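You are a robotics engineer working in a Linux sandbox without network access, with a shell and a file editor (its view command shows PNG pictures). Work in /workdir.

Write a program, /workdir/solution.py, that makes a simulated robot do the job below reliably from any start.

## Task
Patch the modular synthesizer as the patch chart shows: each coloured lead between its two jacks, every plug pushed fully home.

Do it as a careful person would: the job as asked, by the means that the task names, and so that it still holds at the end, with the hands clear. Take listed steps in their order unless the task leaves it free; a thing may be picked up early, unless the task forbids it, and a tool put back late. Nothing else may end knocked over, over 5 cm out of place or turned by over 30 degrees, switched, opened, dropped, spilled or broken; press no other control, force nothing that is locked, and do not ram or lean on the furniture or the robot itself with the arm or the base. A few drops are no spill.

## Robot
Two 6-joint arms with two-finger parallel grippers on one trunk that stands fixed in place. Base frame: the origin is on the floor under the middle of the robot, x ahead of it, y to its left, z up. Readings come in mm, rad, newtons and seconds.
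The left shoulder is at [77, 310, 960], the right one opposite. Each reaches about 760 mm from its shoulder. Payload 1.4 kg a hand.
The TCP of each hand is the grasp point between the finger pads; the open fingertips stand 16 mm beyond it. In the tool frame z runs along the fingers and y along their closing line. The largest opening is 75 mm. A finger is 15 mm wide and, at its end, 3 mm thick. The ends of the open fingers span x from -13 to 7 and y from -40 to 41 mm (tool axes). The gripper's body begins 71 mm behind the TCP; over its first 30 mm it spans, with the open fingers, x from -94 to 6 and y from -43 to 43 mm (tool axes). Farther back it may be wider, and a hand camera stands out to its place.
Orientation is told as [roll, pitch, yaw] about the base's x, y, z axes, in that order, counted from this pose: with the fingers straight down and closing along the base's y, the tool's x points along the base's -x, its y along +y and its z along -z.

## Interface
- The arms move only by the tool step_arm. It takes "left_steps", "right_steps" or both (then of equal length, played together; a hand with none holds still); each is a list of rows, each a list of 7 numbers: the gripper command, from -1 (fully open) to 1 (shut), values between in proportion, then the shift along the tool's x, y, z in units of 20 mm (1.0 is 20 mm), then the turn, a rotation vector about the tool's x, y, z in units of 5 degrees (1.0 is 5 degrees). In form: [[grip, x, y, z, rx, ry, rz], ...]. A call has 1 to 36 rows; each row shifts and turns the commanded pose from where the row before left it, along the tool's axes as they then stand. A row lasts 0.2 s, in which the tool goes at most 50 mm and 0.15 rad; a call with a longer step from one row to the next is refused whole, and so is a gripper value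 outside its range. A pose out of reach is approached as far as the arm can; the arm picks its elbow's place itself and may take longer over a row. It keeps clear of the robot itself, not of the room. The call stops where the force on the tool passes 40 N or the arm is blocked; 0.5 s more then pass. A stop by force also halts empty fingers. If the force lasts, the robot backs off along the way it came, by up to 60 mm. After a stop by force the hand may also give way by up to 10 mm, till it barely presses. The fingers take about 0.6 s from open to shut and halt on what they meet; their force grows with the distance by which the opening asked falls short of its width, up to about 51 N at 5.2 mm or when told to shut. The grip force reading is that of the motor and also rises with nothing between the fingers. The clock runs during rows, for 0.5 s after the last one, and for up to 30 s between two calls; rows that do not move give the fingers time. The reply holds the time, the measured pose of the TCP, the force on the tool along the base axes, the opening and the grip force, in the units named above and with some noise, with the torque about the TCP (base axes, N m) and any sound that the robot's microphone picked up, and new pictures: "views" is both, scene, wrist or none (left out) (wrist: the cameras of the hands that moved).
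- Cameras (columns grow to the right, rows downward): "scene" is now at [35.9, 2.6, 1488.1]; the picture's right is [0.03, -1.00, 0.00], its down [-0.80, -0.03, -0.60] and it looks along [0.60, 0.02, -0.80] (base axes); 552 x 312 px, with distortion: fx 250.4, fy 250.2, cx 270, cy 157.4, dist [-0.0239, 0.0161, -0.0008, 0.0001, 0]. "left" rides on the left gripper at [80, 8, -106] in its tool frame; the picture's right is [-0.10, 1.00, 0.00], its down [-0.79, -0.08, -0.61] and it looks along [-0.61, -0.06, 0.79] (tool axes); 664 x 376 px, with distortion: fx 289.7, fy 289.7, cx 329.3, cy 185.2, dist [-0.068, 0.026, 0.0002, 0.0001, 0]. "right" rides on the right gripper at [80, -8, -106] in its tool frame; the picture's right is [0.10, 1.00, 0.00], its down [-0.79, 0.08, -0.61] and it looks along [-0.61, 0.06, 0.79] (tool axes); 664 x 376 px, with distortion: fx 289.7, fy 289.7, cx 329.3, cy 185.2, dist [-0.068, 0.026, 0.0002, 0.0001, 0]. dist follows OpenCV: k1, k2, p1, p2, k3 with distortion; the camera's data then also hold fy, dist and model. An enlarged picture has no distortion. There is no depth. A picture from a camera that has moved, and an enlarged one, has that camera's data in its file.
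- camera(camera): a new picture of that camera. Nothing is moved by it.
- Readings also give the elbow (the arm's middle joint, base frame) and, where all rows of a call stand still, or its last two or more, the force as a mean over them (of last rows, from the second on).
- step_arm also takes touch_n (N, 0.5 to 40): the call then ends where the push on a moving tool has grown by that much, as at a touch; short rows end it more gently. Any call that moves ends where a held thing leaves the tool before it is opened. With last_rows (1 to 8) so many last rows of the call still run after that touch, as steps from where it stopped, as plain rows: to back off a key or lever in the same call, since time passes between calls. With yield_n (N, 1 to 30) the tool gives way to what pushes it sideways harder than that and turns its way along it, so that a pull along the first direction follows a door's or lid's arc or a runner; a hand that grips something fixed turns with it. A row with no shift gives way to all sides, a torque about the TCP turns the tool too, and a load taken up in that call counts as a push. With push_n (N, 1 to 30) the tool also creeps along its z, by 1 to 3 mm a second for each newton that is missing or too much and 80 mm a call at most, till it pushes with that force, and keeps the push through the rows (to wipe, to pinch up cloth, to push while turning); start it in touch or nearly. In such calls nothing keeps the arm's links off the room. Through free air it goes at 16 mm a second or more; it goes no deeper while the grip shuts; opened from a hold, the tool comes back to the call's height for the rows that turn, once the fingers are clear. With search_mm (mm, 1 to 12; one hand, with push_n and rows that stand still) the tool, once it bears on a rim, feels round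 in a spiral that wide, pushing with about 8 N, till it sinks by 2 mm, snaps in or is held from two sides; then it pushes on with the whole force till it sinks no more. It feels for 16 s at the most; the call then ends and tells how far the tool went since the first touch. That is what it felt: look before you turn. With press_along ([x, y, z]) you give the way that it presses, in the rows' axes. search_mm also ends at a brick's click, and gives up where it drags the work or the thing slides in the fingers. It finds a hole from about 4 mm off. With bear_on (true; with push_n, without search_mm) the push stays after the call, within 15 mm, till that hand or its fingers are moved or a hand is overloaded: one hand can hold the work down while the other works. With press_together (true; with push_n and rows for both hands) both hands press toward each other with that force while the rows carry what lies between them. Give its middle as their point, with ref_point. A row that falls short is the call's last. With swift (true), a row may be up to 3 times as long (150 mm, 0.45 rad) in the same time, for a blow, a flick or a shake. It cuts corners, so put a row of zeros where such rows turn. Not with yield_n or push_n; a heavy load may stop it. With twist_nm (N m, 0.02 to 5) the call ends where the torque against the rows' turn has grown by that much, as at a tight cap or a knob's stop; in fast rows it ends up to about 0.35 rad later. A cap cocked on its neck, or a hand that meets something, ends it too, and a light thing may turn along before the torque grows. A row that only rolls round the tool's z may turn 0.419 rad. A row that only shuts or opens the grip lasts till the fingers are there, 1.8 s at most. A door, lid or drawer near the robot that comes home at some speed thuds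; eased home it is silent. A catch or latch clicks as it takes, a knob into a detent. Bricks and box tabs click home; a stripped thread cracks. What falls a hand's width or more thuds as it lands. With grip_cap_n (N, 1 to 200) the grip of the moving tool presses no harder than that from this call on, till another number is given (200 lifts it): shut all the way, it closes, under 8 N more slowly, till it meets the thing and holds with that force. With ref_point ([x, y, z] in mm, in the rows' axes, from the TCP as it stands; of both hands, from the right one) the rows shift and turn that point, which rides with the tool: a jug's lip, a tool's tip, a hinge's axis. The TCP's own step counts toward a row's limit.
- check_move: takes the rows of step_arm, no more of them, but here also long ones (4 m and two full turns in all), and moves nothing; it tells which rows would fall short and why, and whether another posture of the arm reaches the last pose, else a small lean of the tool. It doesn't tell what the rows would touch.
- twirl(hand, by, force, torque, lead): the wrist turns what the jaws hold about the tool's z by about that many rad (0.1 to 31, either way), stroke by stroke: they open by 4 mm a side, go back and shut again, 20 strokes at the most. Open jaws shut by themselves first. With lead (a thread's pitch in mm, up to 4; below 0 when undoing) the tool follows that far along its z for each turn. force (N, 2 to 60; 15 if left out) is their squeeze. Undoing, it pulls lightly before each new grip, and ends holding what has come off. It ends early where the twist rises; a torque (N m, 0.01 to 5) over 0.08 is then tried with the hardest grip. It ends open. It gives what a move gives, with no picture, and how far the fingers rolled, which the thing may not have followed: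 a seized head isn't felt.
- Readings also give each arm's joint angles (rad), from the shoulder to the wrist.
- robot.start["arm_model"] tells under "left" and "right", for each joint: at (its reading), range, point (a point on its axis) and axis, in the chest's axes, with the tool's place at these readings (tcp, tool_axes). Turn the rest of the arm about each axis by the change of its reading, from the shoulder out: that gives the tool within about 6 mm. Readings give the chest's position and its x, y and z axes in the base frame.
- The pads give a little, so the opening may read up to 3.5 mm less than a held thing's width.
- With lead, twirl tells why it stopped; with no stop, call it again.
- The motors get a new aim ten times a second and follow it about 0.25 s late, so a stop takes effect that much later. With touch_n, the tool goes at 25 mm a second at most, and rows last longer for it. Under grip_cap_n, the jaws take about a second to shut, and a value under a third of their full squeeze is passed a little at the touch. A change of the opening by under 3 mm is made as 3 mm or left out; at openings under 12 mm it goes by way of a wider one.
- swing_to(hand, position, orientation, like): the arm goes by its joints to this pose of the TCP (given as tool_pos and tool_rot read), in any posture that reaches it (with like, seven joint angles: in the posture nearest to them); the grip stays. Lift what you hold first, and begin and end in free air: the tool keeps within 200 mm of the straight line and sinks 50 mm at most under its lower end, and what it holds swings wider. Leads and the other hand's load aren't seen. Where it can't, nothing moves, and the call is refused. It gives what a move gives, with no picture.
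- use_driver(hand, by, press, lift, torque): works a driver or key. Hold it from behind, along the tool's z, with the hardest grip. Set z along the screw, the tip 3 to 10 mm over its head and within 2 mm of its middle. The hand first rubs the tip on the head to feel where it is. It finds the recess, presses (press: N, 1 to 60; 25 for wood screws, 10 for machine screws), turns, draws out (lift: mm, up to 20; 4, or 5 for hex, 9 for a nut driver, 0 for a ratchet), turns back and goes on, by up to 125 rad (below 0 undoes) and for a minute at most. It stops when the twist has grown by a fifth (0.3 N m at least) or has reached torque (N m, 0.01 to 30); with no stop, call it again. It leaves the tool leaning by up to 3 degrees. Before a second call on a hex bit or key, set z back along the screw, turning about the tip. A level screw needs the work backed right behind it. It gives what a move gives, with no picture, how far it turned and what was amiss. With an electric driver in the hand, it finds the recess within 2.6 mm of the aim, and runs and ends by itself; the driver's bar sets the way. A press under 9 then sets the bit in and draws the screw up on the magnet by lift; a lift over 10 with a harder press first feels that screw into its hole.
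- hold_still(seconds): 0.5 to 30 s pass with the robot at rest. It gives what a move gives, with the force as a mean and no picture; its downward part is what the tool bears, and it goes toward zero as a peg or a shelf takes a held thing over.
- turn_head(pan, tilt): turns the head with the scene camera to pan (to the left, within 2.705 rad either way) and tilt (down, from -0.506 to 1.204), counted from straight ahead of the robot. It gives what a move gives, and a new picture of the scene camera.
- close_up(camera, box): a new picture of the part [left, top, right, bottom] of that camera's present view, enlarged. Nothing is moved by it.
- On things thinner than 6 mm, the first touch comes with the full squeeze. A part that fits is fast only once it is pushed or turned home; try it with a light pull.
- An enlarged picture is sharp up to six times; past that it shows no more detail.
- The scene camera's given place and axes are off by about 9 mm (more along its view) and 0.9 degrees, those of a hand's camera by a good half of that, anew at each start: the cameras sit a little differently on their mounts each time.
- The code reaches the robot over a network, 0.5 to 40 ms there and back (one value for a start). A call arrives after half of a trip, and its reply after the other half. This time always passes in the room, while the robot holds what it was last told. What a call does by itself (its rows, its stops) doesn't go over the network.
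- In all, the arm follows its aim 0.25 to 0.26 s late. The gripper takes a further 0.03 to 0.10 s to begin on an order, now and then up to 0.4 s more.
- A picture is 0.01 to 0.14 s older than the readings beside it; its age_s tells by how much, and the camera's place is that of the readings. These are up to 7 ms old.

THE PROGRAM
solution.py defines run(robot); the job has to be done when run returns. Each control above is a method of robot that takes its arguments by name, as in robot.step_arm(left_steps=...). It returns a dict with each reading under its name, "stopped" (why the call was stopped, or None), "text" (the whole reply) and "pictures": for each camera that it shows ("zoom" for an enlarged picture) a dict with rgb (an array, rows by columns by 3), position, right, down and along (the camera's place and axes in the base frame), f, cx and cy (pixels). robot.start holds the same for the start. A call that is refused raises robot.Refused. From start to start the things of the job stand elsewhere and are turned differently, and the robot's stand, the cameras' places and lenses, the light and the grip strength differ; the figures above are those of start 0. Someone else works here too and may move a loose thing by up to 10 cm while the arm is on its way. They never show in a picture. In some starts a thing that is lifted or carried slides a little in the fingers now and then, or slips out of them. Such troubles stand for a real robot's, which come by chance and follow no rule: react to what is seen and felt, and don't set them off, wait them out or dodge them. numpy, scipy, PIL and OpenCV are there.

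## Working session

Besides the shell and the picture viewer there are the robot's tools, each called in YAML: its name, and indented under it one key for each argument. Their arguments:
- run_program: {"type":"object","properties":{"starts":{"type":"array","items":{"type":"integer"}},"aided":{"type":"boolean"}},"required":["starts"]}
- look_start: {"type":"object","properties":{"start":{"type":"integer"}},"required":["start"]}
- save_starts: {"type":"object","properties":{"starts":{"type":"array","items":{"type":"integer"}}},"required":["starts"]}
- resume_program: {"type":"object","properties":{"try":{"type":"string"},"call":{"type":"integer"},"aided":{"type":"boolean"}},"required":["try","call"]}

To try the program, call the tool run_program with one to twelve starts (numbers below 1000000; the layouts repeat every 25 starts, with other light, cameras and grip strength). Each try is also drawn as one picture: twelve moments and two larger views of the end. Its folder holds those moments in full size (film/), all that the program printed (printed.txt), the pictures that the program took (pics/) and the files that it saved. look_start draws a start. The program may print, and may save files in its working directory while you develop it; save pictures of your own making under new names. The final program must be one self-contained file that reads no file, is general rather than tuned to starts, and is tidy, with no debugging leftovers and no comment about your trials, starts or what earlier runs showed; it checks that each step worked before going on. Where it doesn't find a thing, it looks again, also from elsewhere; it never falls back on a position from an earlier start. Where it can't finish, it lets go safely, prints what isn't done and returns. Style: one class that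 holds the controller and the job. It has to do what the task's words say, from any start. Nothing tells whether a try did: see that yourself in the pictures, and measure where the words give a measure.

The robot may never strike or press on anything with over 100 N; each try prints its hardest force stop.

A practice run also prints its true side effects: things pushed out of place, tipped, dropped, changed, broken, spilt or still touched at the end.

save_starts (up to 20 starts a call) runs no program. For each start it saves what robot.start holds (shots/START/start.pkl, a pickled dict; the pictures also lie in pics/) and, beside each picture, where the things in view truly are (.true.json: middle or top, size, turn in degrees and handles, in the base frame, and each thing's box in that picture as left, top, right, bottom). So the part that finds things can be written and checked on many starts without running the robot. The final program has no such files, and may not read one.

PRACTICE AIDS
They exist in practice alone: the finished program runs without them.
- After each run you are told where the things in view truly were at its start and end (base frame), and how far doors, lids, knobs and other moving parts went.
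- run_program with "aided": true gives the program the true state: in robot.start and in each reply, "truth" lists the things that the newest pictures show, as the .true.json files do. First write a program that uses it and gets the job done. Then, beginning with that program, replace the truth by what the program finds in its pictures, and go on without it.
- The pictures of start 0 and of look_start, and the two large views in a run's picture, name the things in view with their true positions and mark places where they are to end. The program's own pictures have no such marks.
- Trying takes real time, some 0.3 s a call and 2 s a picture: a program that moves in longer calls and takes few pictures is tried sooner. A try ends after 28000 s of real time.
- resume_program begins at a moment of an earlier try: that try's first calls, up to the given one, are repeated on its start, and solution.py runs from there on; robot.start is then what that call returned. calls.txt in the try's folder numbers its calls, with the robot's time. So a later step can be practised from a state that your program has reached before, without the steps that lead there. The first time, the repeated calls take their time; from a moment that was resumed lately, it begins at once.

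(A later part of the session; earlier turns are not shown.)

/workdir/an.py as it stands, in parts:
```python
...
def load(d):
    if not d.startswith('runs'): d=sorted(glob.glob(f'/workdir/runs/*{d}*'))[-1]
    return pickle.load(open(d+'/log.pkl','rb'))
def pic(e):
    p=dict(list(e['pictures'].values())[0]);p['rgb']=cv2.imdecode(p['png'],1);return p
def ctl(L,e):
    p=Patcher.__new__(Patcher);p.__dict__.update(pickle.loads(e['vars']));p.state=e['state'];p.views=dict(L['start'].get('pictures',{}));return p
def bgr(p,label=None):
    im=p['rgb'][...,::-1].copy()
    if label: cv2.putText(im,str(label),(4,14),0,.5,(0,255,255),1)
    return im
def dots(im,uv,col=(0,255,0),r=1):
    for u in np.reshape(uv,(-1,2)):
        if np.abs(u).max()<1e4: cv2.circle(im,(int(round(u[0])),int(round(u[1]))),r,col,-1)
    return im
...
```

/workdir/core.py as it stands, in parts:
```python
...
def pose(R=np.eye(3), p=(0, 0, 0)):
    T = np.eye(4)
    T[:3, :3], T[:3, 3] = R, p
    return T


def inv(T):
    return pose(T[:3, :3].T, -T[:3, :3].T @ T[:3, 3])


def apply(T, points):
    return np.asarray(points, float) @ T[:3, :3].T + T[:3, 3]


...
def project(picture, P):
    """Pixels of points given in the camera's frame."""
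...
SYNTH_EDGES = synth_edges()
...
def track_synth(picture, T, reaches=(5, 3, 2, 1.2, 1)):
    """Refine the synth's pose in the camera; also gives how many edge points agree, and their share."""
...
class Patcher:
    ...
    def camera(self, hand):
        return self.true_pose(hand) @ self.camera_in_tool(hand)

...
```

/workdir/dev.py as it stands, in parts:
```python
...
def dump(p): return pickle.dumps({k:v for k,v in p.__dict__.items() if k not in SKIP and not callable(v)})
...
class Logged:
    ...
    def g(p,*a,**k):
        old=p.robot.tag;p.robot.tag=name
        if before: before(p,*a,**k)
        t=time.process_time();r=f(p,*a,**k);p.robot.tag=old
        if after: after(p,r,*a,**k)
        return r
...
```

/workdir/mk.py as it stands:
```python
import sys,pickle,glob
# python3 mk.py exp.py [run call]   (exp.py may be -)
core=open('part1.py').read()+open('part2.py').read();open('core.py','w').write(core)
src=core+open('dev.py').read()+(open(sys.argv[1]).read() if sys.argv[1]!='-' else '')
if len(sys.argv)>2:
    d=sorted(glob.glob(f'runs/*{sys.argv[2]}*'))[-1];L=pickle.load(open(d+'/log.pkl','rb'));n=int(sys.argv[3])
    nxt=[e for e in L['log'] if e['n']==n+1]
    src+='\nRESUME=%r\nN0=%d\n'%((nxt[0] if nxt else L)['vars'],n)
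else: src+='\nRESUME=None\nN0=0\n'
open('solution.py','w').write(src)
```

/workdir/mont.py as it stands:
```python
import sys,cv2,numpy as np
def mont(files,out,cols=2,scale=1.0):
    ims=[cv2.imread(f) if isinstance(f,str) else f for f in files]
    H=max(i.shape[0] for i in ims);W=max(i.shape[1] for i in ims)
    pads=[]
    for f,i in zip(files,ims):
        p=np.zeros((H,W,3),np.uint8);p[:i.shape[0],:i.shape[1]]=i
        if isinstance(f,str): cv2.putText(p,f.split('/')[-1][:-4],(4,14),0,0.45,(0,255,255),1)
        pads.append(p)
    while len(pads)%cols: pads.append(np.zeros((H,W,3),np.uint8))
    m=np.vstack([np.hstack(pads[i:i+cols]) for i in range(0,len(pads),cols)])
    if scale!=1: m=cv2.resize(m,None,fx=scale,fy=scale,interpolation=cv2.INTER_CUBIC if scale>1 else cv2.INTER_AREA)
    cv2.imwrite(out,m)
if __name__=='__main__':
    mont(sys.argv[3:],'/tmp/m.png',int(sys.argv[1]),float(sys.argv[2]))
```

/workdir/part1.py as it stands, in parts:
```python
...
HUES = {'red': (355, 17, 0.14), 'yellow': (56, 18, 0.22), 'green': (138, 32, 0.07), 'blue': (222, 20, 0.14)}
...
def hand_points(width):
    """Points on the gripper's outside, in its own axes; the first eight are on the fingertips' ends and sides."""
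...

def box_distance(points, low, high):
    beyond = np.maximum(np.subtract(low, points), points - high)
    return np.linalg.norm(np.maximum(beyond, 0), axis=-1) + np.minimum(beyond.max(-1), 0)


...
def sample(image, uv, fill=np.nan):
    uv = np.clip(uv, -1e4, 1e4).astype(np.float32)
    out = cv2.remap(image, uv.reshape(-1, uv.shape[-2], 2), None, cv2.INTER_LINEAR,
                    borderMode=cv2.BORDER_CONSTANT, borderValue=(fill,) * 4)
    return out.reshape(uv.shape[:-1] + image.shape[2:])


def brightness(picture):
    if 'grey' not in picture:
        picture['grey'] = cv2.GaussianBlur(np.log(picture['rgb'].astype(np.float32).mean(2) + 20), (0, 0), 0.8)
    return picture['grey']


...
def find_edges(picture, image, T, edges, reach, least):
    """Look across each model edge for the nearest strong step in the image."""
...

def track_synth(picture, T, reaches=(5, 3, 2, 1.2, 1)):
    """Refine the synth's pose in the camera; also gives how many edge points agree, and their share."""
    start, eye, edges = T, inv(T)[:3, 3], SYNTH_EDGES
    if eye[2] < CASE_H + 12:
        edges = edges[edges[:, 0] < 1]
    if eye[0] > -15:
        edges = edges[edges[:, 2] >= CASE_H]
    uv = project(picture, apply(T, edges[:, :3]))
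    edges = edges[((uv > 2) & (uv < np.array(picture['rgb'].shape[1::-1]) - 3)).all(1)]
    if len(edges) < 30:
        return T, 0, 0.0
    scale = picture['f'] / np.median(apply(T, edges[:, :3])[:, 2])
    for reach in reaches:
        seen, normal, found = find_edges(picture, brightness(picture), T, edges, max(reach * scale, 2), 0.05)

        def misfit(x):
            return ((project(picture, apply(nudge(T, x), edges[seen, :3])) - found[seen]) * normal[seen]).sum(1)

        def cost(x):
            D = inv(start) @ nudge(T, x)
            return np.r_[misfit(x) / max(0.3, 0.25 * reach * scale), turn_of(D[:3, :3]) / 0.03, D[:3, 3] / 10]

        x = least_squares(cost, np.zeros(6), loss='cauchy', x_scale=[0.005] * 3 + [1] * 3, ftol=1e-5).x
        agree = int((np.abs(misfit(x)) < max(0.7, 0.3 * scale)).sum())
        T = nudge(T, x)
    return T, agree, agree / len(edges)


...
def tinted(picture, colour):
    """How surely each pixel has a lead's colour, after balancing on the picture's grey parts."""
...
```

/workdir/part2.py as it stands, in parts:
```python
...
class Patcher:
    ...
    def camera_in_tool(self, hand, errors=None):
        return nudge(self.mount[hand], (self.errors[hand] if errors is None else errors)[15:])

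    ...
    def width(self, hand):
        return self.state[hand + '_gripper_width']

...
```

```bash
cd /workdir; cat > /tmp/f.py <<'E'
exec(open('/workdir/an.py').read())
import re
# list hand camera sightings with count/share
out=[]
for d in sorted(glob.glob('runs/020*')):
    L=load(d);log=L['log']
    for i,e in enumerate(log):
        if e['tag']=='sight_synth' and e['name']=='camera' and e['n']>30:
            p=ctl(L,e);h=e['kw']['camera'];P=pic(e)
            start=inv(p.camera(h))@p.synth
            T,c,s=track_synth(P,start)
            out.append((d,e['n'],c,s))
pickle.dump(out,open('/tmp/ss.pkl','wb'))
a=np.array([o[2:] for o in out]);print(len(a),np.percentile(a,[0,1,5,25,50,75,100],axis=0))
for o in out:
    if o[2]<95 or o[3]<0.55: print(o)
E
time python3 /tmp/f.py
```

```text
487 [[ 91.     0.39]
 [114.86   0.5 ]
 [133.3    0.53]
 [151.     0.58]
 [162.     0.61]
 [172.     0.7 ]
 [215.     0.93]]
('runs/020_start10', 175, 159, 0.5463917525773195)
('runs/020_start10', 177, 148, 0.5229681978798587)
('runs/020_start10', 181, 152, 0.5467625899280576)
('runs/020_start10', 228, 146, 0.5367647058823529)
('runs/020_start10', 230, 134, 0.5275590551181102)
('runs/020_start10', 232, 137, 0.5393700787401575)
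('runs/020_start10', 234, 138, 0.5307692307692308)
('runs/020_start10', 236, 136, 0.5291828793774319)
('runs/020_start10', 238, 133, 0.5236220472440944)
('runs/020_start10', 241, 139, 0.5346153846153846)
('runs/020_start10', 243, 140, 0.5363984674329502)
('runs/020_start10', 245, 139, 0.5346153846153846)
('runs/020_start10', 248, 123, 0.484251968503937)
('runs/020_start10', 261, 146, 0.5367647058823529)
('runs/020_start10', 263, 142, 0.5419847328244275)
('runs/020_start10', 439, 135, 0.5335968379446641)
('runs/020_start10', 441, 126, 0.5163934426229508)
('runs/020_start10', 443, 126, 0.5361702127659574)
('runs/020_start10', 446, 119, 0.5021097046413502)
('runs/020_start10', 448, 109, 0.4977168949771689)
('runs/020_start10', 461, 131, 0.5177865612648221)
('runs/020_start10', 463, 117, 0.5021459227467812)
('runs/020_start10', 468, 122, 0.5020576131687243)
('runs/020_start10', 470, 115, 0.48523206751054854)
('runs/020_start10', 483, 122, 0.48221343873517786)
('runs/020_start21', 141, 138, 0.5287356321839081)
('runs/020_start21', 143, 139, 0.547244094488189)
('runs/020_start21', 145, 139, 0.549407114624506)
('runs/020_start21', 172, 91, 0.6190476190476191)
('runs/020_start21', 312, 141, 0.5486381322957199)
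('runs/020_start21', 325, 140, 0.5447470817120622)
('runs/020_start21', 327, 135, 0.5335968379446641)
('runs/020_start21', 334, 141, 0.5444015444015444)
('runs/020_start21', 390, 160, 0.5460750853242321)
('runs/020_start21', 396, 160, 0.547945205479452)
('runs/020_start21', 402, 114, 0.3904109589041096)
('runs/020_start21', 454, 160, 0.5460750853242321)
('runs/020_start21', 463, 142, 0.48464163822525597)
('runs/020_start6', 260, 149, 0.5302491103202847)
('runs/020_start6', 267, 151, 0.5354609929078015)
('runs/020_start6', 294, 154, 0.5480427046263345)
('runs/020_start6', 305, 153, 0.5444839857651246)
('runs/020_start6', 337, 149, 0.5321428571428571)
('runs/020_start6', 355, 154, 0.5273972602739726)
('runs/020_start6', 396, 152, 0.5428571428571428)
('runs/020_start6', 407, 152, 0.5428571428571428)
('runs/020_start6', 415, 153, 0.5464285714285714)
('runs/020_start6', 466, 157, 0.5376712328767124)
('runs/020_start6', 499, 149, 0.5085324232081911)
('runs/020_start6', 507, 151, 0.515358361774744)
real	0m20.169s
user	0m19.928s
sys	0m0.296s
```

```bash
cd /workdir; cat > /tmp/f2.py <<'E'
exec(open('/workdir/an.py').read())
out=pickle.load(open('/tmp/ss.pkl','rb'))
rng=np.random.default_rng(0)
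Ls={}
res=[]
sel=out[::8]+[o for o in out if o[3]<0.5]
for d,n,c,s in sel:
    L=Ls.setdefault(d,None) or load(d);Ls[d]=L
    e=[e for e in L['log'] if e['n']==n][0]
    p=ctl(L,e);h=e['kw']['camera'];P=pic(e)
    T0,_,_=track_synth(P,inv(p.camera(h))@p.synth)
    for sh in ((0,33,0),(0,-33,0),(0,16,0),(12,0,0),(0,0,12),(0,66,0),(-10,-9,0),(0,165,0),(0,-165,0)):
        T,c2,s2=track_synth(P,T0@pose(p=sh))
        err=np.linalg.norm((inv(T0)@T)[:3,3])
        res.append((err,c2,s2,n,*sh))
r=np.array(res)
w=r[r[:,0]>3]
print(len(w),len(r));print(w[np.argsort(-w[:,1])[:15]]);print(w[np.argsort(-w[:,2])[:10]])
ims=[]
for d,n,c,s in [o for o in out if o[3]<0.5]:
    L=Ls[d];e=[e for e in L['log'] if e['n']==n][0];p=ctl(L,e);h=e['kw']['camera'];P=pic(e)
    T,_,_=track_synth(P,inv(p.camera(h))@p.synth)
    im=dots(bgr(P),project(P,apply(T,SYNTH_EDGES[:,:3])));ims.append(im[::-1,::-1].copy())
mont(ims,'/tmp/m.png',2,1)
E
time python3 /tmp/f2.py
```

```text
561 603
[[ 32.98 139.     0.47  41.     0.    33.     0.  ]
 [ 33.16 138.     0.51  41.     0.   -33.     0.  ]
 [ 33.02 138.     0.47 231.     0.   -33.     0.  ]
 [ 32.99 134.     0.61  99.     0.    33.     0.  ]
 [ 32.94 133.     0.6   82.     0.    33.     0.  ]
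 [ 32.99 133.     0.6  133.     0.    33.     0.  ]
 [ 66.64 133.     0.45  41.     0.    66.     0.  ]
 [ 33.02 131.     0.45  47.     0.   -33.     0.  ]
 [ 32.99 130.     0.45  77.     0.    33.     0.  ]
 [ 65.88 128.     0.58 116.     0.    66.     0.  ]
 [ 32.76 128.     0.62 149.     0.    33.     0.  ]
 [ 33.   128.     0.58 116.     0.    33.     0.  ]
 [ 33.04 123.     0.56  51.     0.   -33.     0.  ]
 [ 33.01 123.     0.44 445.     0.    33.     0.  ]
 [ 32.98 122.     0.42 346.     0.    33.     0.  ]]
[[ 165.98   88.      1.     51.      0.    165.      0.  ]
 [ 166.88   61.      1.    135.      0.   -165.      0.  ]
 [ 167.55   67.      1.    149.      0.   -165.      0.  ]
 [ 166.66   73.      1.     94.      0.   -165.      0.  ]
 [ 161.9    56.      0.92  151.      0.   -165.      0.  ]
 [ 164.82  111.      0.91   47.      0.    165.      0.  ]
 [ 165.72   79.      0.87  190.      0.   -165.      0.  ]
 [ 166.11   83.      0.86  100.      0.   -165.      0.  ]
 [ 166.02   85.      0.86  152.      0.   -165.      0.  ]
 [ 166.1    80.      0.84  118.      0.   -165.      0.  ]]
real	0m29.145s
user	0m28.968s
sys	0m0.339s
```

View /tmp/m.png

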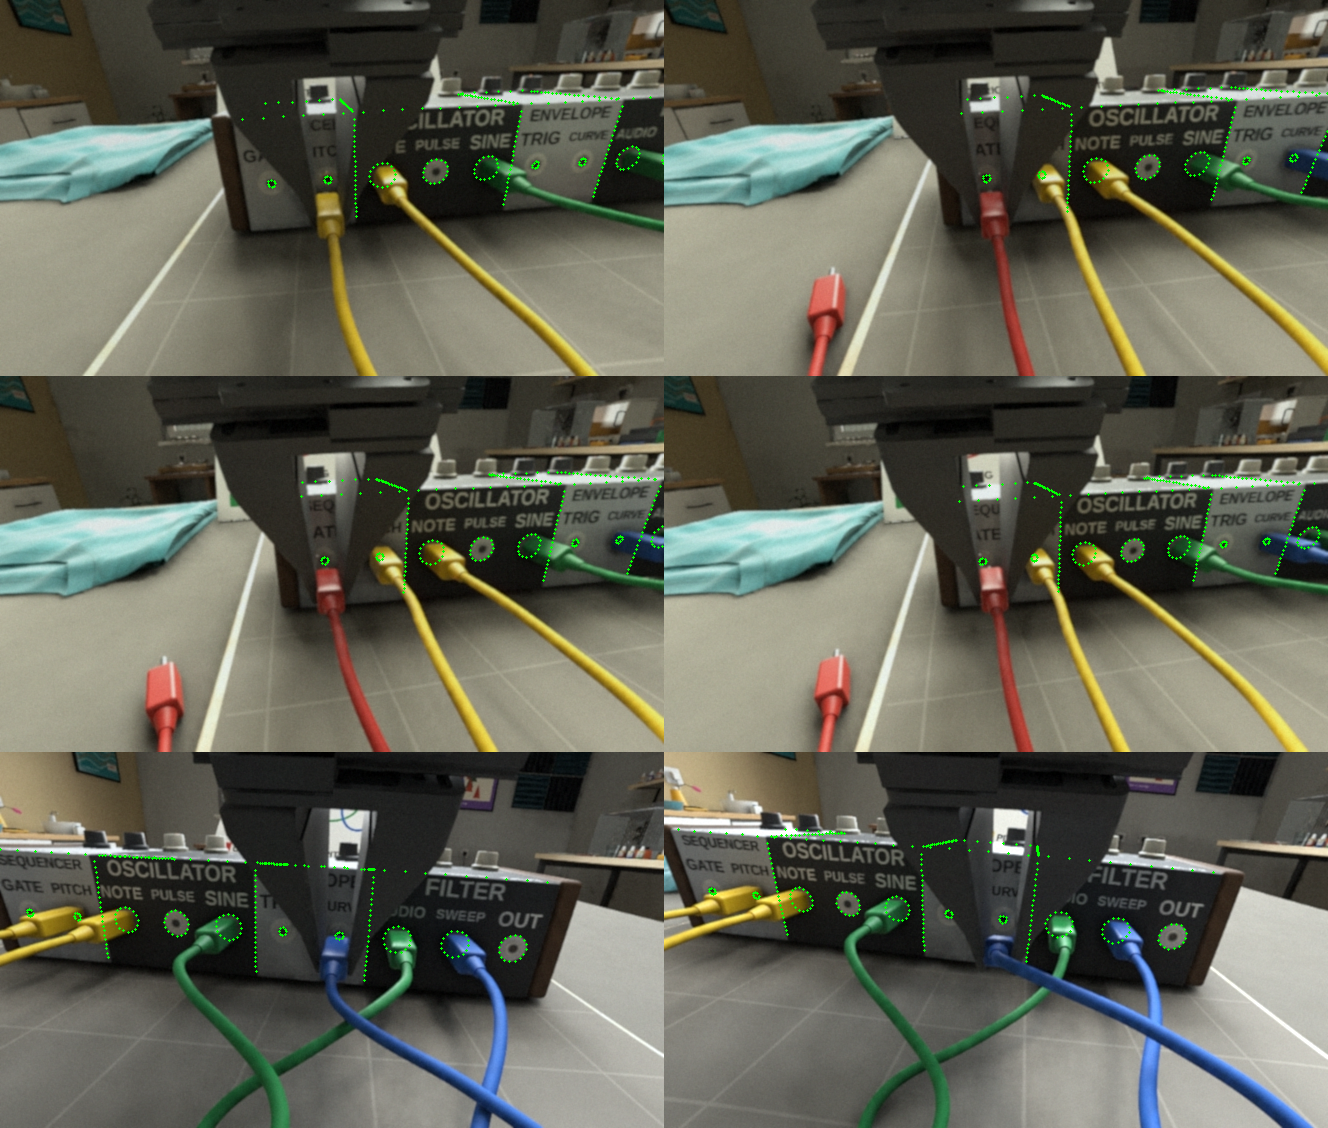

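```bash
cd /workdir; cp part1.py old/part1_021.py; cp part2.py old/part2_021.py; python3 - <<'E'
s=open('part1.py').read()
s=s.replace('''def track_synth(picture, T, reaches=(5, 3, 2, 1.2, 1)):
    """Refine the synth's pose in the camera; also gives how many edge points agree, and their share."""
''','''def covered(picture, bodies=()):
    """The pixels that show a lead, or one of some convex bodies given by points in the camera's frame."""
    mask = (np.max([tinted(picture, colour) for colour in HUES], 0) > 0.9).astype(np.uint8)
    mask = cv2.morphologyEx(mask, cv2.MORPH_OPEN, np.ones((3, 3)))
    for points in bodies:
        cv2.fillConvexPoly(mask, cv2.convexHull(np.int32(project(picture, points))), 1)
    return cv2.dilate(mask, np.ones((5, 5))).astype(np.float32)


def track_synth(picture, T, hidden, reaches=(5, 3, 2, 1.2, 1)):
    """Refine the synth's pose in the camera; also gives how many edge points agree, and their share."""
''')
s=s.replace('''    uv = project(picture, apply(T, edges[:, :3]))
    edges = edges[((uv > 2) & (uv < np.array(picture['rgb'].shape[1::-1]) - 3)).all(1)]
    if len(edges) < 30:
        return T, 0, 0.0
    scale = picture['f'] / np.median(apply(T, edges[:, :3])[:, 2])
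    for reach in reaches:
        seen, normal, found = find_edges(picture, brightness(picture), T, edges, max(reach * scale, 2), 0.05)
''','''    for reach in reaches:
        shown = sample(hidden, project(picture, apply(T, edges[:, :3])), 1) < 0.1
        if shown.sum() < 30:
            return T, 0, 0.0
        scale = picture['f'] / np.median(apply(T, edges[shown, :3])[:, 2])
        seen, normal, found = find_edges(picture, brightness(picture), T, edges, max(reach * scale, 2), 0.05)
        seen &= shown
''')
s=s.replace("return T, agree, agree / len(edges)","return T, agree, agree / shown.sum()")
s=s.replace('''def box_distance(''','''def finger_hulls(width):
    points = np.r_[hand_points(width)[:24], [(x, side * width / 2, -54) for x in (-72, 7) for side in (1, -1)]]
    return points[::2], points[1::2]


def box_distance(''')
open('part1.py','w').write(s)
E
python3 mk.py -; cat > /tmp/f2.py <<'E'
exec(open('/workdir/an.py').read())
out=pickle.load(open('/tmp/ss.pkl','rb'))
Ls={}
res=[];good=[];ims=[]
sel=out[::6]+[o for o in out if o[3]<0.5]
for d,n,c,s in sel:
    L=Ls.setdefault(d,None) or load(d);Ls[d]=L
    e=[e for e in L['log'] if e['n']==n][0]
    p=ctl(L,e);h=e['kw']['camera'];P=pic(e)
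    hid=covered(P,[apply(inv(p.camera_in_tool(h)),f) for f in finger_hulls(p.width(h))])
    T0,c0,s0=track_synth(P,inv(p.camera(h))@p.synth,hid);good.append((c0,s0,n,c,s))
    if s<.5:
        im=bgr(P);im[hid>0]=im[hid>0]//2+np.uint8([60,0,60]);im=dots(im,project(P,apply(T0,SYNTH_EDGES[:,:3])));ims.append(im[::-1,::-1].copy())
    for sh in ((0,33,0),(0,-33,0),(0,16,0),(12,0,0),(0,0,12),(0,66,0),(-10,-9,0),(0,165,0),(0,-165,0)):
        T,c2,s2=track_synth(P,T0@pose(p=sh),hid)
        err=np.linalg.norm((inv(T0)@T)[:3,3])
        res.append((err,c2,s2,n,*sh,c2/c0))
r=np.array(res);g=np.array(good)
print(np.percentile(g[:,:2],[0,1,5,25,50,75,100],axis=0));print(g[np.argsort(g[:,1])[:8]])
w=r[(r[:,0]>3)&(r[:,0]<100)]
print(len(w),len(r));print(w[np.argsort(-w[:,-1])[:10]]);print(w[np.argsort(-w[:,2])[:10]])
mont(ims,'/tmp/m.png',2,1)
E
time python3 /tmp/f2.py
```

```text
[[ 72.     0.67]
 [ 85.05   0.67]
 [ 92.     0.69]
 [114.25   0.79]
 [133.     0.83]
 [145.     0.91]
 [191.     1.  ]]
[[ 99.     0.67 248.   123.     0.48]
 [ 99.     0.67 248.   123.     0.48]
 [ 92.     0.69 483.   122.     0.48]
 [ 92.     0.69 483.   122.     0.48]
 [ 95.     0.69 470.   115.     0.49]
 [107.     0.7  616.   124.     0.59]
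 [ 92.     0.7  448.   109.     0.5 ]
 [ 92.     0.7  448.   109.     0.5 ]]
574 792
[[ 18.91  83.     0.5  402.     0.    16.     0.     0.86]
 [ 66.18  90.     0.53 143.     0.    66.     0.     0.83]
 [ 15.57  70.     0.45 463.     0.    16.     0.     0.8 ]
 [ 33.03  96.     0.64 257.     0.    33.     0.     0.78]
 [ 33.   112.     0.7  125.     0.    33.     0.     0.78]
 [  5.94  84.     0.62 394.    12.     0.     0.     0.78]
 [ 32.99 114.     0.7  112.     0.    33.     0.     0.78]
 [ 32.94 118.     0.71  99.     0.    33.     0.     0.77]
 [ 33.02  89.     0.59 270.     0.    33.     0.     0.76]
 [ 34.28  66.     0.58 463.     0.    33.     0.     0.76]]
[[ 32.94 118.     0.71  99.     0.    33.     0.     0.77]
 [ 32.92 116.     0.7   86.     0.    33.     0.     0.74]
 [ 32.99 114.     0.7  112.     0.    33.     0.     0.78]
 [ 33.   112.     0.7  125.     0.    33.     0.     0.78]
 [ 32.99 110.     0.67 138.     0.    33.     0.     0.73]
 [ 33.96  95.     0.66  98.     0.   -33.     0.     0.68]
 [ 33.85  92.     0.66 178.     0.   -33.     0.     0.69]
 [ 33.1   98.     0.66  86.     0.   -33.     0.     0.63]
 [ 65.81 108.     0.65  99.     0.    66.     0.     0.7 ]
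 [ 34.1   94.     0.65  86.     0.   -33.     0.     0.68]]
real	0m41.953s
user	0m41.284s
sys	0m0.552s
```

View /tmp/m.png

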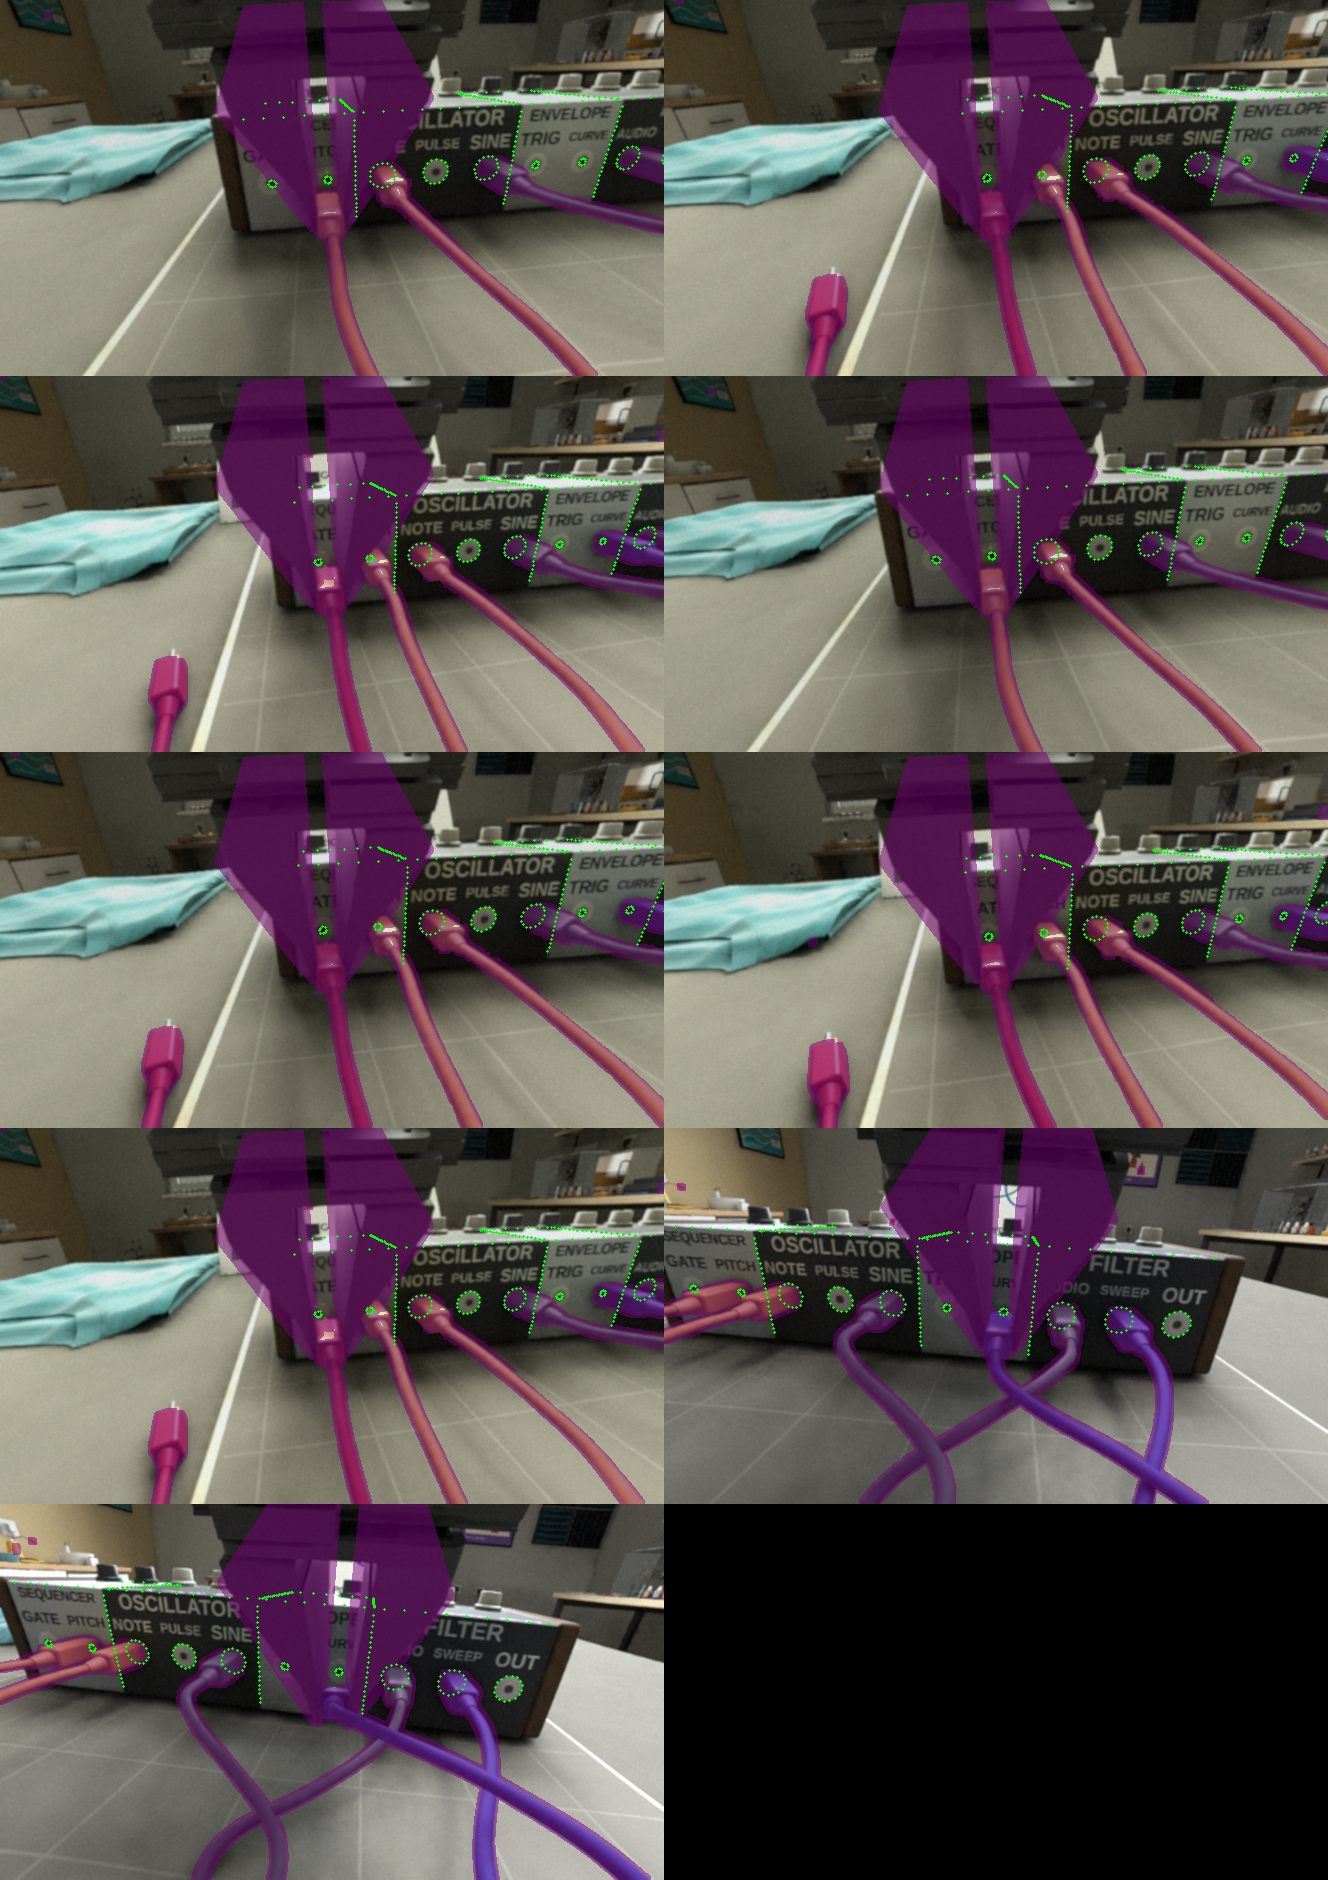

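```bash
cd /workdir; python3 /tmp/t.py 020 | cut -c1-330
```

```text
== /workdir/runs/020_start0

22 t17 LAY_LEAD yellow left [205.0, 156.0, -2.0, -30.0, 36.0] 32 77.0 False..
33 t39 TAKE_PLUG yellow left [-49.0, 171.0, 18.0, -0.0, 180.0].. -> True START 2 h...... -> 9.357
57 t59 SEAT left 2 9.357964946207652.. S23/9.4 S26/3.1 <65 heard: snap> S29/2.5
69 t80 TAKE_PLUG yellow left [-60.0, 245.0, 9.0, 60.0, 180.0].. -> True START 1 h... h...... -> 15.90
102 t106 SEAT left 1 15.907514012419986..
111 t118 SEAT left 1 17.314624006662086..
120 t130 SEAT left 1 17.214184275117418..
129 t141 SEAT left 1 16.61940184300454..
138 t152 SEAT left 1 17.320905307692158..
147 t164 SEAT left 1 17.297456935100342..
156 t176 SEAT left 1 17.413741538229658..
165 t187 SEAT left 1 17.333221968114344..
174 t199 SEAT left 1 17.399500646936474..
183 t210 SEAT left 1 17.362772456352104..
192 t222 SEAT left 1 17.138847238834217..
201 t233 SEAT left 1 17.210976416894425..
210 t245 LAY_LEAD green right [215.0, -156.0, -2.0, 30.0, 42.0] 42 67.0 False..
221 t267 TAKE_PLUG green right [-49.0, -169.0, 18.0, -0.0, 180.0].. -> True START 7 h.. -> 7.913
237 t284 SEAT right 7 7.913841060369432.. <243 heard: snap> S29/7.9
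247 t299 TAKE_PLUG green right [-59.0, -244.0, 9.0, -54.0, 180.0].. -> True START 4 h...... h.... -> 8.461
282 t326 SEAT right 4 8.461542812585426.. <288 heard: snap> S29/8.5
292 t341 LAY_LEAD red left [203.0, 66.0, -1.0, -54.0, 48.0] 54 77.0 False..
303 t364 TAKE_PLUG red left [-46.0, 172.0, 18.0, -0.0, 180.0].. -> True START 0 h.. h... -> 7.238
328 t387 SEAT left 0 7.238226269872417.. <334 heard: snap> S29/7.2
338 t402 TAKE_PLUG red left [-52.0, 242.0, 9.0, 36.0, 180.0].. -> True START 5 h. synth by left None! PUT
353 t420 LAY_LEAD red left [-69.0, 58.0, -2.0, -54.0, 27.0] 32 67.0 False cable None!
359 t428 LAY_LEAD red left [-62.0, 52.0, -2.0, -36.0, 27.0] 32 57.0 False..
368 t441 TAKE_PLUG red left [-36.0, 28.0, 18.0, -42.0, 180.0].. -> False PUT
376 t453 TAKE_PLUG red left [-37.0, 28.0, 18.0, -42.0, 180.0].. -> False PUT
384 t464 LAY_LEAD red left [-83.0, 84.0, -3.0, -78.0, 24.0] 32 77.0 False cable None!
390 t473 LAY_LEAD red left [-77.0, 66.0, -3.0, -66.0, 24.0] 32 57.0 False cable None!
396 t482 LAY_LEAD red left [-86.0, 93.0, -3.0, -72.0, 24.0] 32 87.0 False..
405 t495 TAKE_PLUG red left [-46.0, 39.0, 18.0, -42.0, 180.0]... <411  1 (left hand): the force on the tool passed its limit a> -> True START 5 h... h.... h... h...... h.... h...... h.... h..... PUT
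stopped early
== /workdir/runs/020_start10

22 t18 LAY_LEAD green right [210.0, -156.0, -2.0, 30.0, 33.0] 42 67.0 False..
33 t41 TAKE_PLUG green right [-36.0, -171.0, 18.0, -0.0, 180.0].. -> True START 7 h... -> 7.636
51 t58 SEAT right 7 7.636955274759847.. <57 heard: snap> S23/7.6
61 t72 TAKE_PLUG green right [-51.0, -244.0, 9.0, -54.0, 180.0].. -> True START 4 h..... h.... h...... h...... h..... h... -> 7.456
146 t127 SEAT right 4 7.456085819381316.. <152 heard: snap> S23/7.5
156 t142 LAY_LEAD yellow left [211.0, 157.0, -2.0, -30.0, 36.0] 42 67.0 False..
167 t164 TAKE_PLUG yellow left [-41.0, 170.0, 18.0, -0.0, 180.0].. -> True START 2 h... -> 7.915
185 t181 SEAT left 2 7.915052864997369.. <191 heard: snap> S23/7.9
195 t195 TAKE_PLUG yellow left [-52.0, 246.0, 9.0, 54.0, 180.0] plug None! -> False PUT
202 t204 TAKE_PLUG yellow left [-51.0, 245.0, 9.0, 54.0, 180.0] plug None! -> False PUT
209 t213 LAY_LEAD yellow left [-93.0, 191.0, -3.0, 48.0, 24.0] 32 67.0 False..
220 t230 TAKE_PLUG yellow left [-25.0, 144.0, 18.0, 6.0, 180.0].. -> True START 1 h..... h.. h synth by left None! PUT
253 t256 TAKE_PLUG yellow left [-17.0, 120.0, 18.0, -0.0, 180.0].. -> True START 1 h. -> 10.09
267 t271 SEAT left 1 10.099131356161477.. S23/10.1 S26/3.8 S29/3.3 <276 heard: snap> S32/2.7
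280 t297 LAY_LEAD blue right [221.0, -64.0, -2.0, 54.0, 45.0] 54 57.0 False..
291 t321 TAKE_PLUG blue right [-39.0, -167.0, 18.0, -0.0, 180.0].. -> True START 8 h... -> 10.05
309 t338 SEAT right 8 10.053279549690403.. S29/10.1 S32/3.6 S35/3.4
321 t360 SEAT right 8 4.65256024997251.. <327 heard: snap> S29/4.7
331 t375 LAY_LEAD blue right [-100.0, -198.0, -3.0, -36.0, 24.0] 32 67.0 False..
342 t391 TAKE_PLUG blue right [-28.0, -186.0, 18.0, -18.0, 180.0].. -> True START 6 h..... h... h..... h...... h... -> 8.931
410 t437 SEAT right 6 8.931289707154509.. <416 heard: snap> S29/8.9
420 t451 LAY_LEAD red left [219.0, 68.0, -2.0, -54.0, 45.0] 54 57.0 False..
431 t475 TAKE_PLUG red left [-40.0, 171.0, 18.0, -0.0, 180.0].. -> True START 0 h.. h. synth by left None! PUT
453 t495 TAKE_PLUG red left [-38.0, 151.0, 18.0, 6.0, 180.0].. -> True START 0 h. h.. synth by left None! PUT
475 t515 TAKE_PLUG red left [-40.0, 151.0, 18.0, -6.0, 180.0].. -> True START 0 h synth by left None! PUT
stopped early
== /workdir/runs/020_start21

22 t19 LAY_LEAD green right [214.0, -156.0, -2.0, 30.0, 36.0] 42 67.0 False..
33 t40 TAKE_PLUG green right [-47.0, -173.0, 18.0, -0.0, 180.0].. -> True START 7 h.. -> 14.13
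49 t56 SEAT right 7 14.138797578382672..
58 t67 TAKE_PLUG green right [-9.0, -80.0, 18.0, 12.0, 180.0].. -> True START 7 h. -> 6.089
72 t82 SEAT right 7 6.089205297462263.. <78 heard: snap> S23/6.1
82 t98 TAKE_PLUG green right [-59.0, -245.0, 9.0, -54.0, 180.0].. -> True START 4 h... h... -> 11.12
109 t121 SEAT right 4 11.121334101926692.. S23/11.1 S26/5.7 S29/5.6 <118 heard: snap> S32/5.5
122 t147 LAY_LEAD yellow left [209.0, 156.0, -2.0, -30.0, 42.0] 42 67.0 False..
133 t170 TAKE_PLUG yellow right [-40.0, 168.0, 18.0, -0.0, 180.0].. -> True START 2 h.. -> 6.945
149 t187 SEAT right 2 6.945567634810615.. <155 heard: snap> S29/6.9
159 t202 TAKE_PLUG yellow right [-52.0, 244.0, 9.0, 54.0, 180.0]... -> True START 1 h.. -> 9.253
178 t223 SEAT left 1 10.634714352016431.. S29/10.6 S32/3.1 <186 heard: snap> S35/-2.7
190 t245 LAY_LEAD blue right [220.0, -59.0, -2.0, 54.0, 45.0] 54 57.0 False..
201 t268 TAKE_PLUG blue right [-44.0, -172.0, 18.0, -0.0, 180.0].. -> True START 8 h.. h... h. h. h.... h. h...... h.... PUT
280 t325 TAKE_PLUG blue right [-37.0, -119.0, 18.0, -0.0, 180.0].. -> True START 8 h.. h... h...... h...... h.. -> 6.842
342 t367 SEAT right 8 6.842273709604456.. <348  8 (left hand):  blocked > S29/6.8 <349  9 (left hand):  blocked > S32/5.0 <350  9 (left hand):  blocked > S35/4.8
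356 t388 SEAT right 8 6.044233167714481.. <362  10 (left hand):  blocked > S29/6.0 <363  9 (left hand):  blocked > S32/5.9 <364  9 (left hand):  blocked > S35/5.9
370 t409 SEAT right 8 4.999397067740631.. <376 heard: snap> <376  9 (left hand):  blocked > S29/5.0
382 t426 TAKE_PLUG blue right [-52.0, -245.0, 9.0, -48.0, 180.0].. -> True START 6 h...... synth by right None! PUT
407 t447 LAY_LEAD blue right [-72.0, -97.0, -3.0, 66.0, 24.0] 32 77.0 False cable None!
413 t454 LAY_LEAD blue right [-68.0, -87.0, -2.0, 60.0, 27.0] 32 67.0 False cable None!
419 t463 LAY_LEAD blue right [-76.0, -106.0, -3.0, 72.0, 24.0] 32 87.0 False cable None!
425 t471 LAY_LEAD blue right [-80.0, -115.0, -3.0, 60.0, 24.0] 32 97.0 False cable None!
431 t479 LAY_LEAD blue right [-84.0, -124.0, -3.0, 54.0, 24.0] 32 107.0 False cable None!
437 t486 LAY_LEAD blue right [-64.0, -79.0, -2.0, 42.0, 27.0] 32 57.0 False..
446 t498 TAKE_PLUG blue right [-54.0, -27.0, 18.0, 60.0, 180.0].. -> True START 6 h.. h. synth by right None! PUT
468 t519 LAY_LEAD blue right [-71.0, -78.0, -3.0, 78.0, 21.0] 32 57.0 False..
stopped early
== /workdir/runs/020_start6

22 t18 LAY_LEAD yellow left [210.0, 156.0, -2.0, -30.0, 27.0] 42 67.0 False..
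33 t40 TAKE_PLUG yellow left [-30.0, 171.0, 18.0, -0.0, 180.0]... -> True START 2 h.. -> 7.466
50 t55 SEAT left 2 7.466531593180685.. S23/7.5 S26/4.7 S29/4.4
62 t78 SEAT left 2 2.714896138706308.. <68 heard: snap> S23/2.7
72 t93 TAKE_PLUG yellow left [-47.0, 243.0, 9.0, 54.0, 180.0]... -> True START 1 h.. h...... h...... h..... h...... h..... h..... h...... -> 8.926
188 t161 SEAT left 1 8.926098762745834.. S23/8.9 S26/5.1 S29/5.1 <197 heard: snap> S32/4.6
201 t187 LAY_LEAD green right [213.0, -156.0, -2.0, 30.0, 42.0] 42 67.0 False..
212 t210 TAKE_PLUG green right [-42.0, -168.0, 18.0, -0.0, 180.0].. -> True START 7 h.. h.... -> 10.32
239 t233 SEAT right 7 10.328195860175297..
248 t244 TAKE_PLUG green right [-10.0, -72.0, 18.0, 12.0, 180.0].. -> True START 7 h... h...... h.... h h... h.... h...... h...... PUT
347 t308 TAKE_PLUG green right [-36.0, -77.0, 18.0, 18.0, 180.0].. -> True START 7 h.. h...... h...... h..... h..... h...... h...... h.. PUT
458 t378 TAKE_PLUG green right [-35.0, -83.0, 18.0, 12.0, 180.0].. -> True START 7 h... -> 5.197
476 t395 SEAT right 7 5.1973404944295485.. S29/5.2 <483 heard: snap> S32/2.7
487 t413 TAKE_PLUG green left [-71.0, -242.0, 9.0, -60.0, 180.0].. -> True START 4 h...... h...... -> 10.17
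526 t443 SEAT left 4 10.1734826502062.. S29/10.2 S32/5.4 <534  13 (left hand): the force on the tool passed its limit > S35/5.3
540 t466 SEAT left 4 1.1441192666166558.. <546 heard: snap> S29/1.1
550 t482 LAY_LEAD red left [219.0, 61.0, -2.0, -54.0, 36.0] 54 57.0 False cable None!
556 t491 LAY_LEAD red left [217.0, 16.0, -2.0, -54.0, 39.0] 54 57.0 False..
567 t514 TAKE_PLUG red left [-18.0, 173.0, 18.0, -0.0, 180.0].. -> True START 0 h.. h... h..... h... -> 7.917
614 t547 SEAT left 0 7.917412462456564.. S29/7.9 <621 heard: snap> <621  9 (right hand):  blocked > S32/4.8
stopped early
```

```bash
cd /workdir; cat > /tmp/v.py <<'E'
exec(open('/workdir/an.py').read())
ims=[]
for run,ns in (('020_start10',(194,197)),('020_start0',(352,355,367,370,404,407)),('020_start21',(406,409,445,448)),('020_start6',(549,552))):
    L=load(run)
    for e in L['log']:
        if e['n'] in ns and 'pictures' in e:
            p=pic(e)
            if e['kw'].get('camera') in('left','right'): p['rgb']=p['rgb'][::-1,::-1]
            p['rgb']=cv2.resize(p['rgb'],(664,376))
            ims.append(bgr(p,f"{run[4:]} {e['n']} {e['tag']}"))
mont(ims,'/tmp/m.png',2,1)
E
python3 /tmp/v.py
```

```text
(no output)
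```

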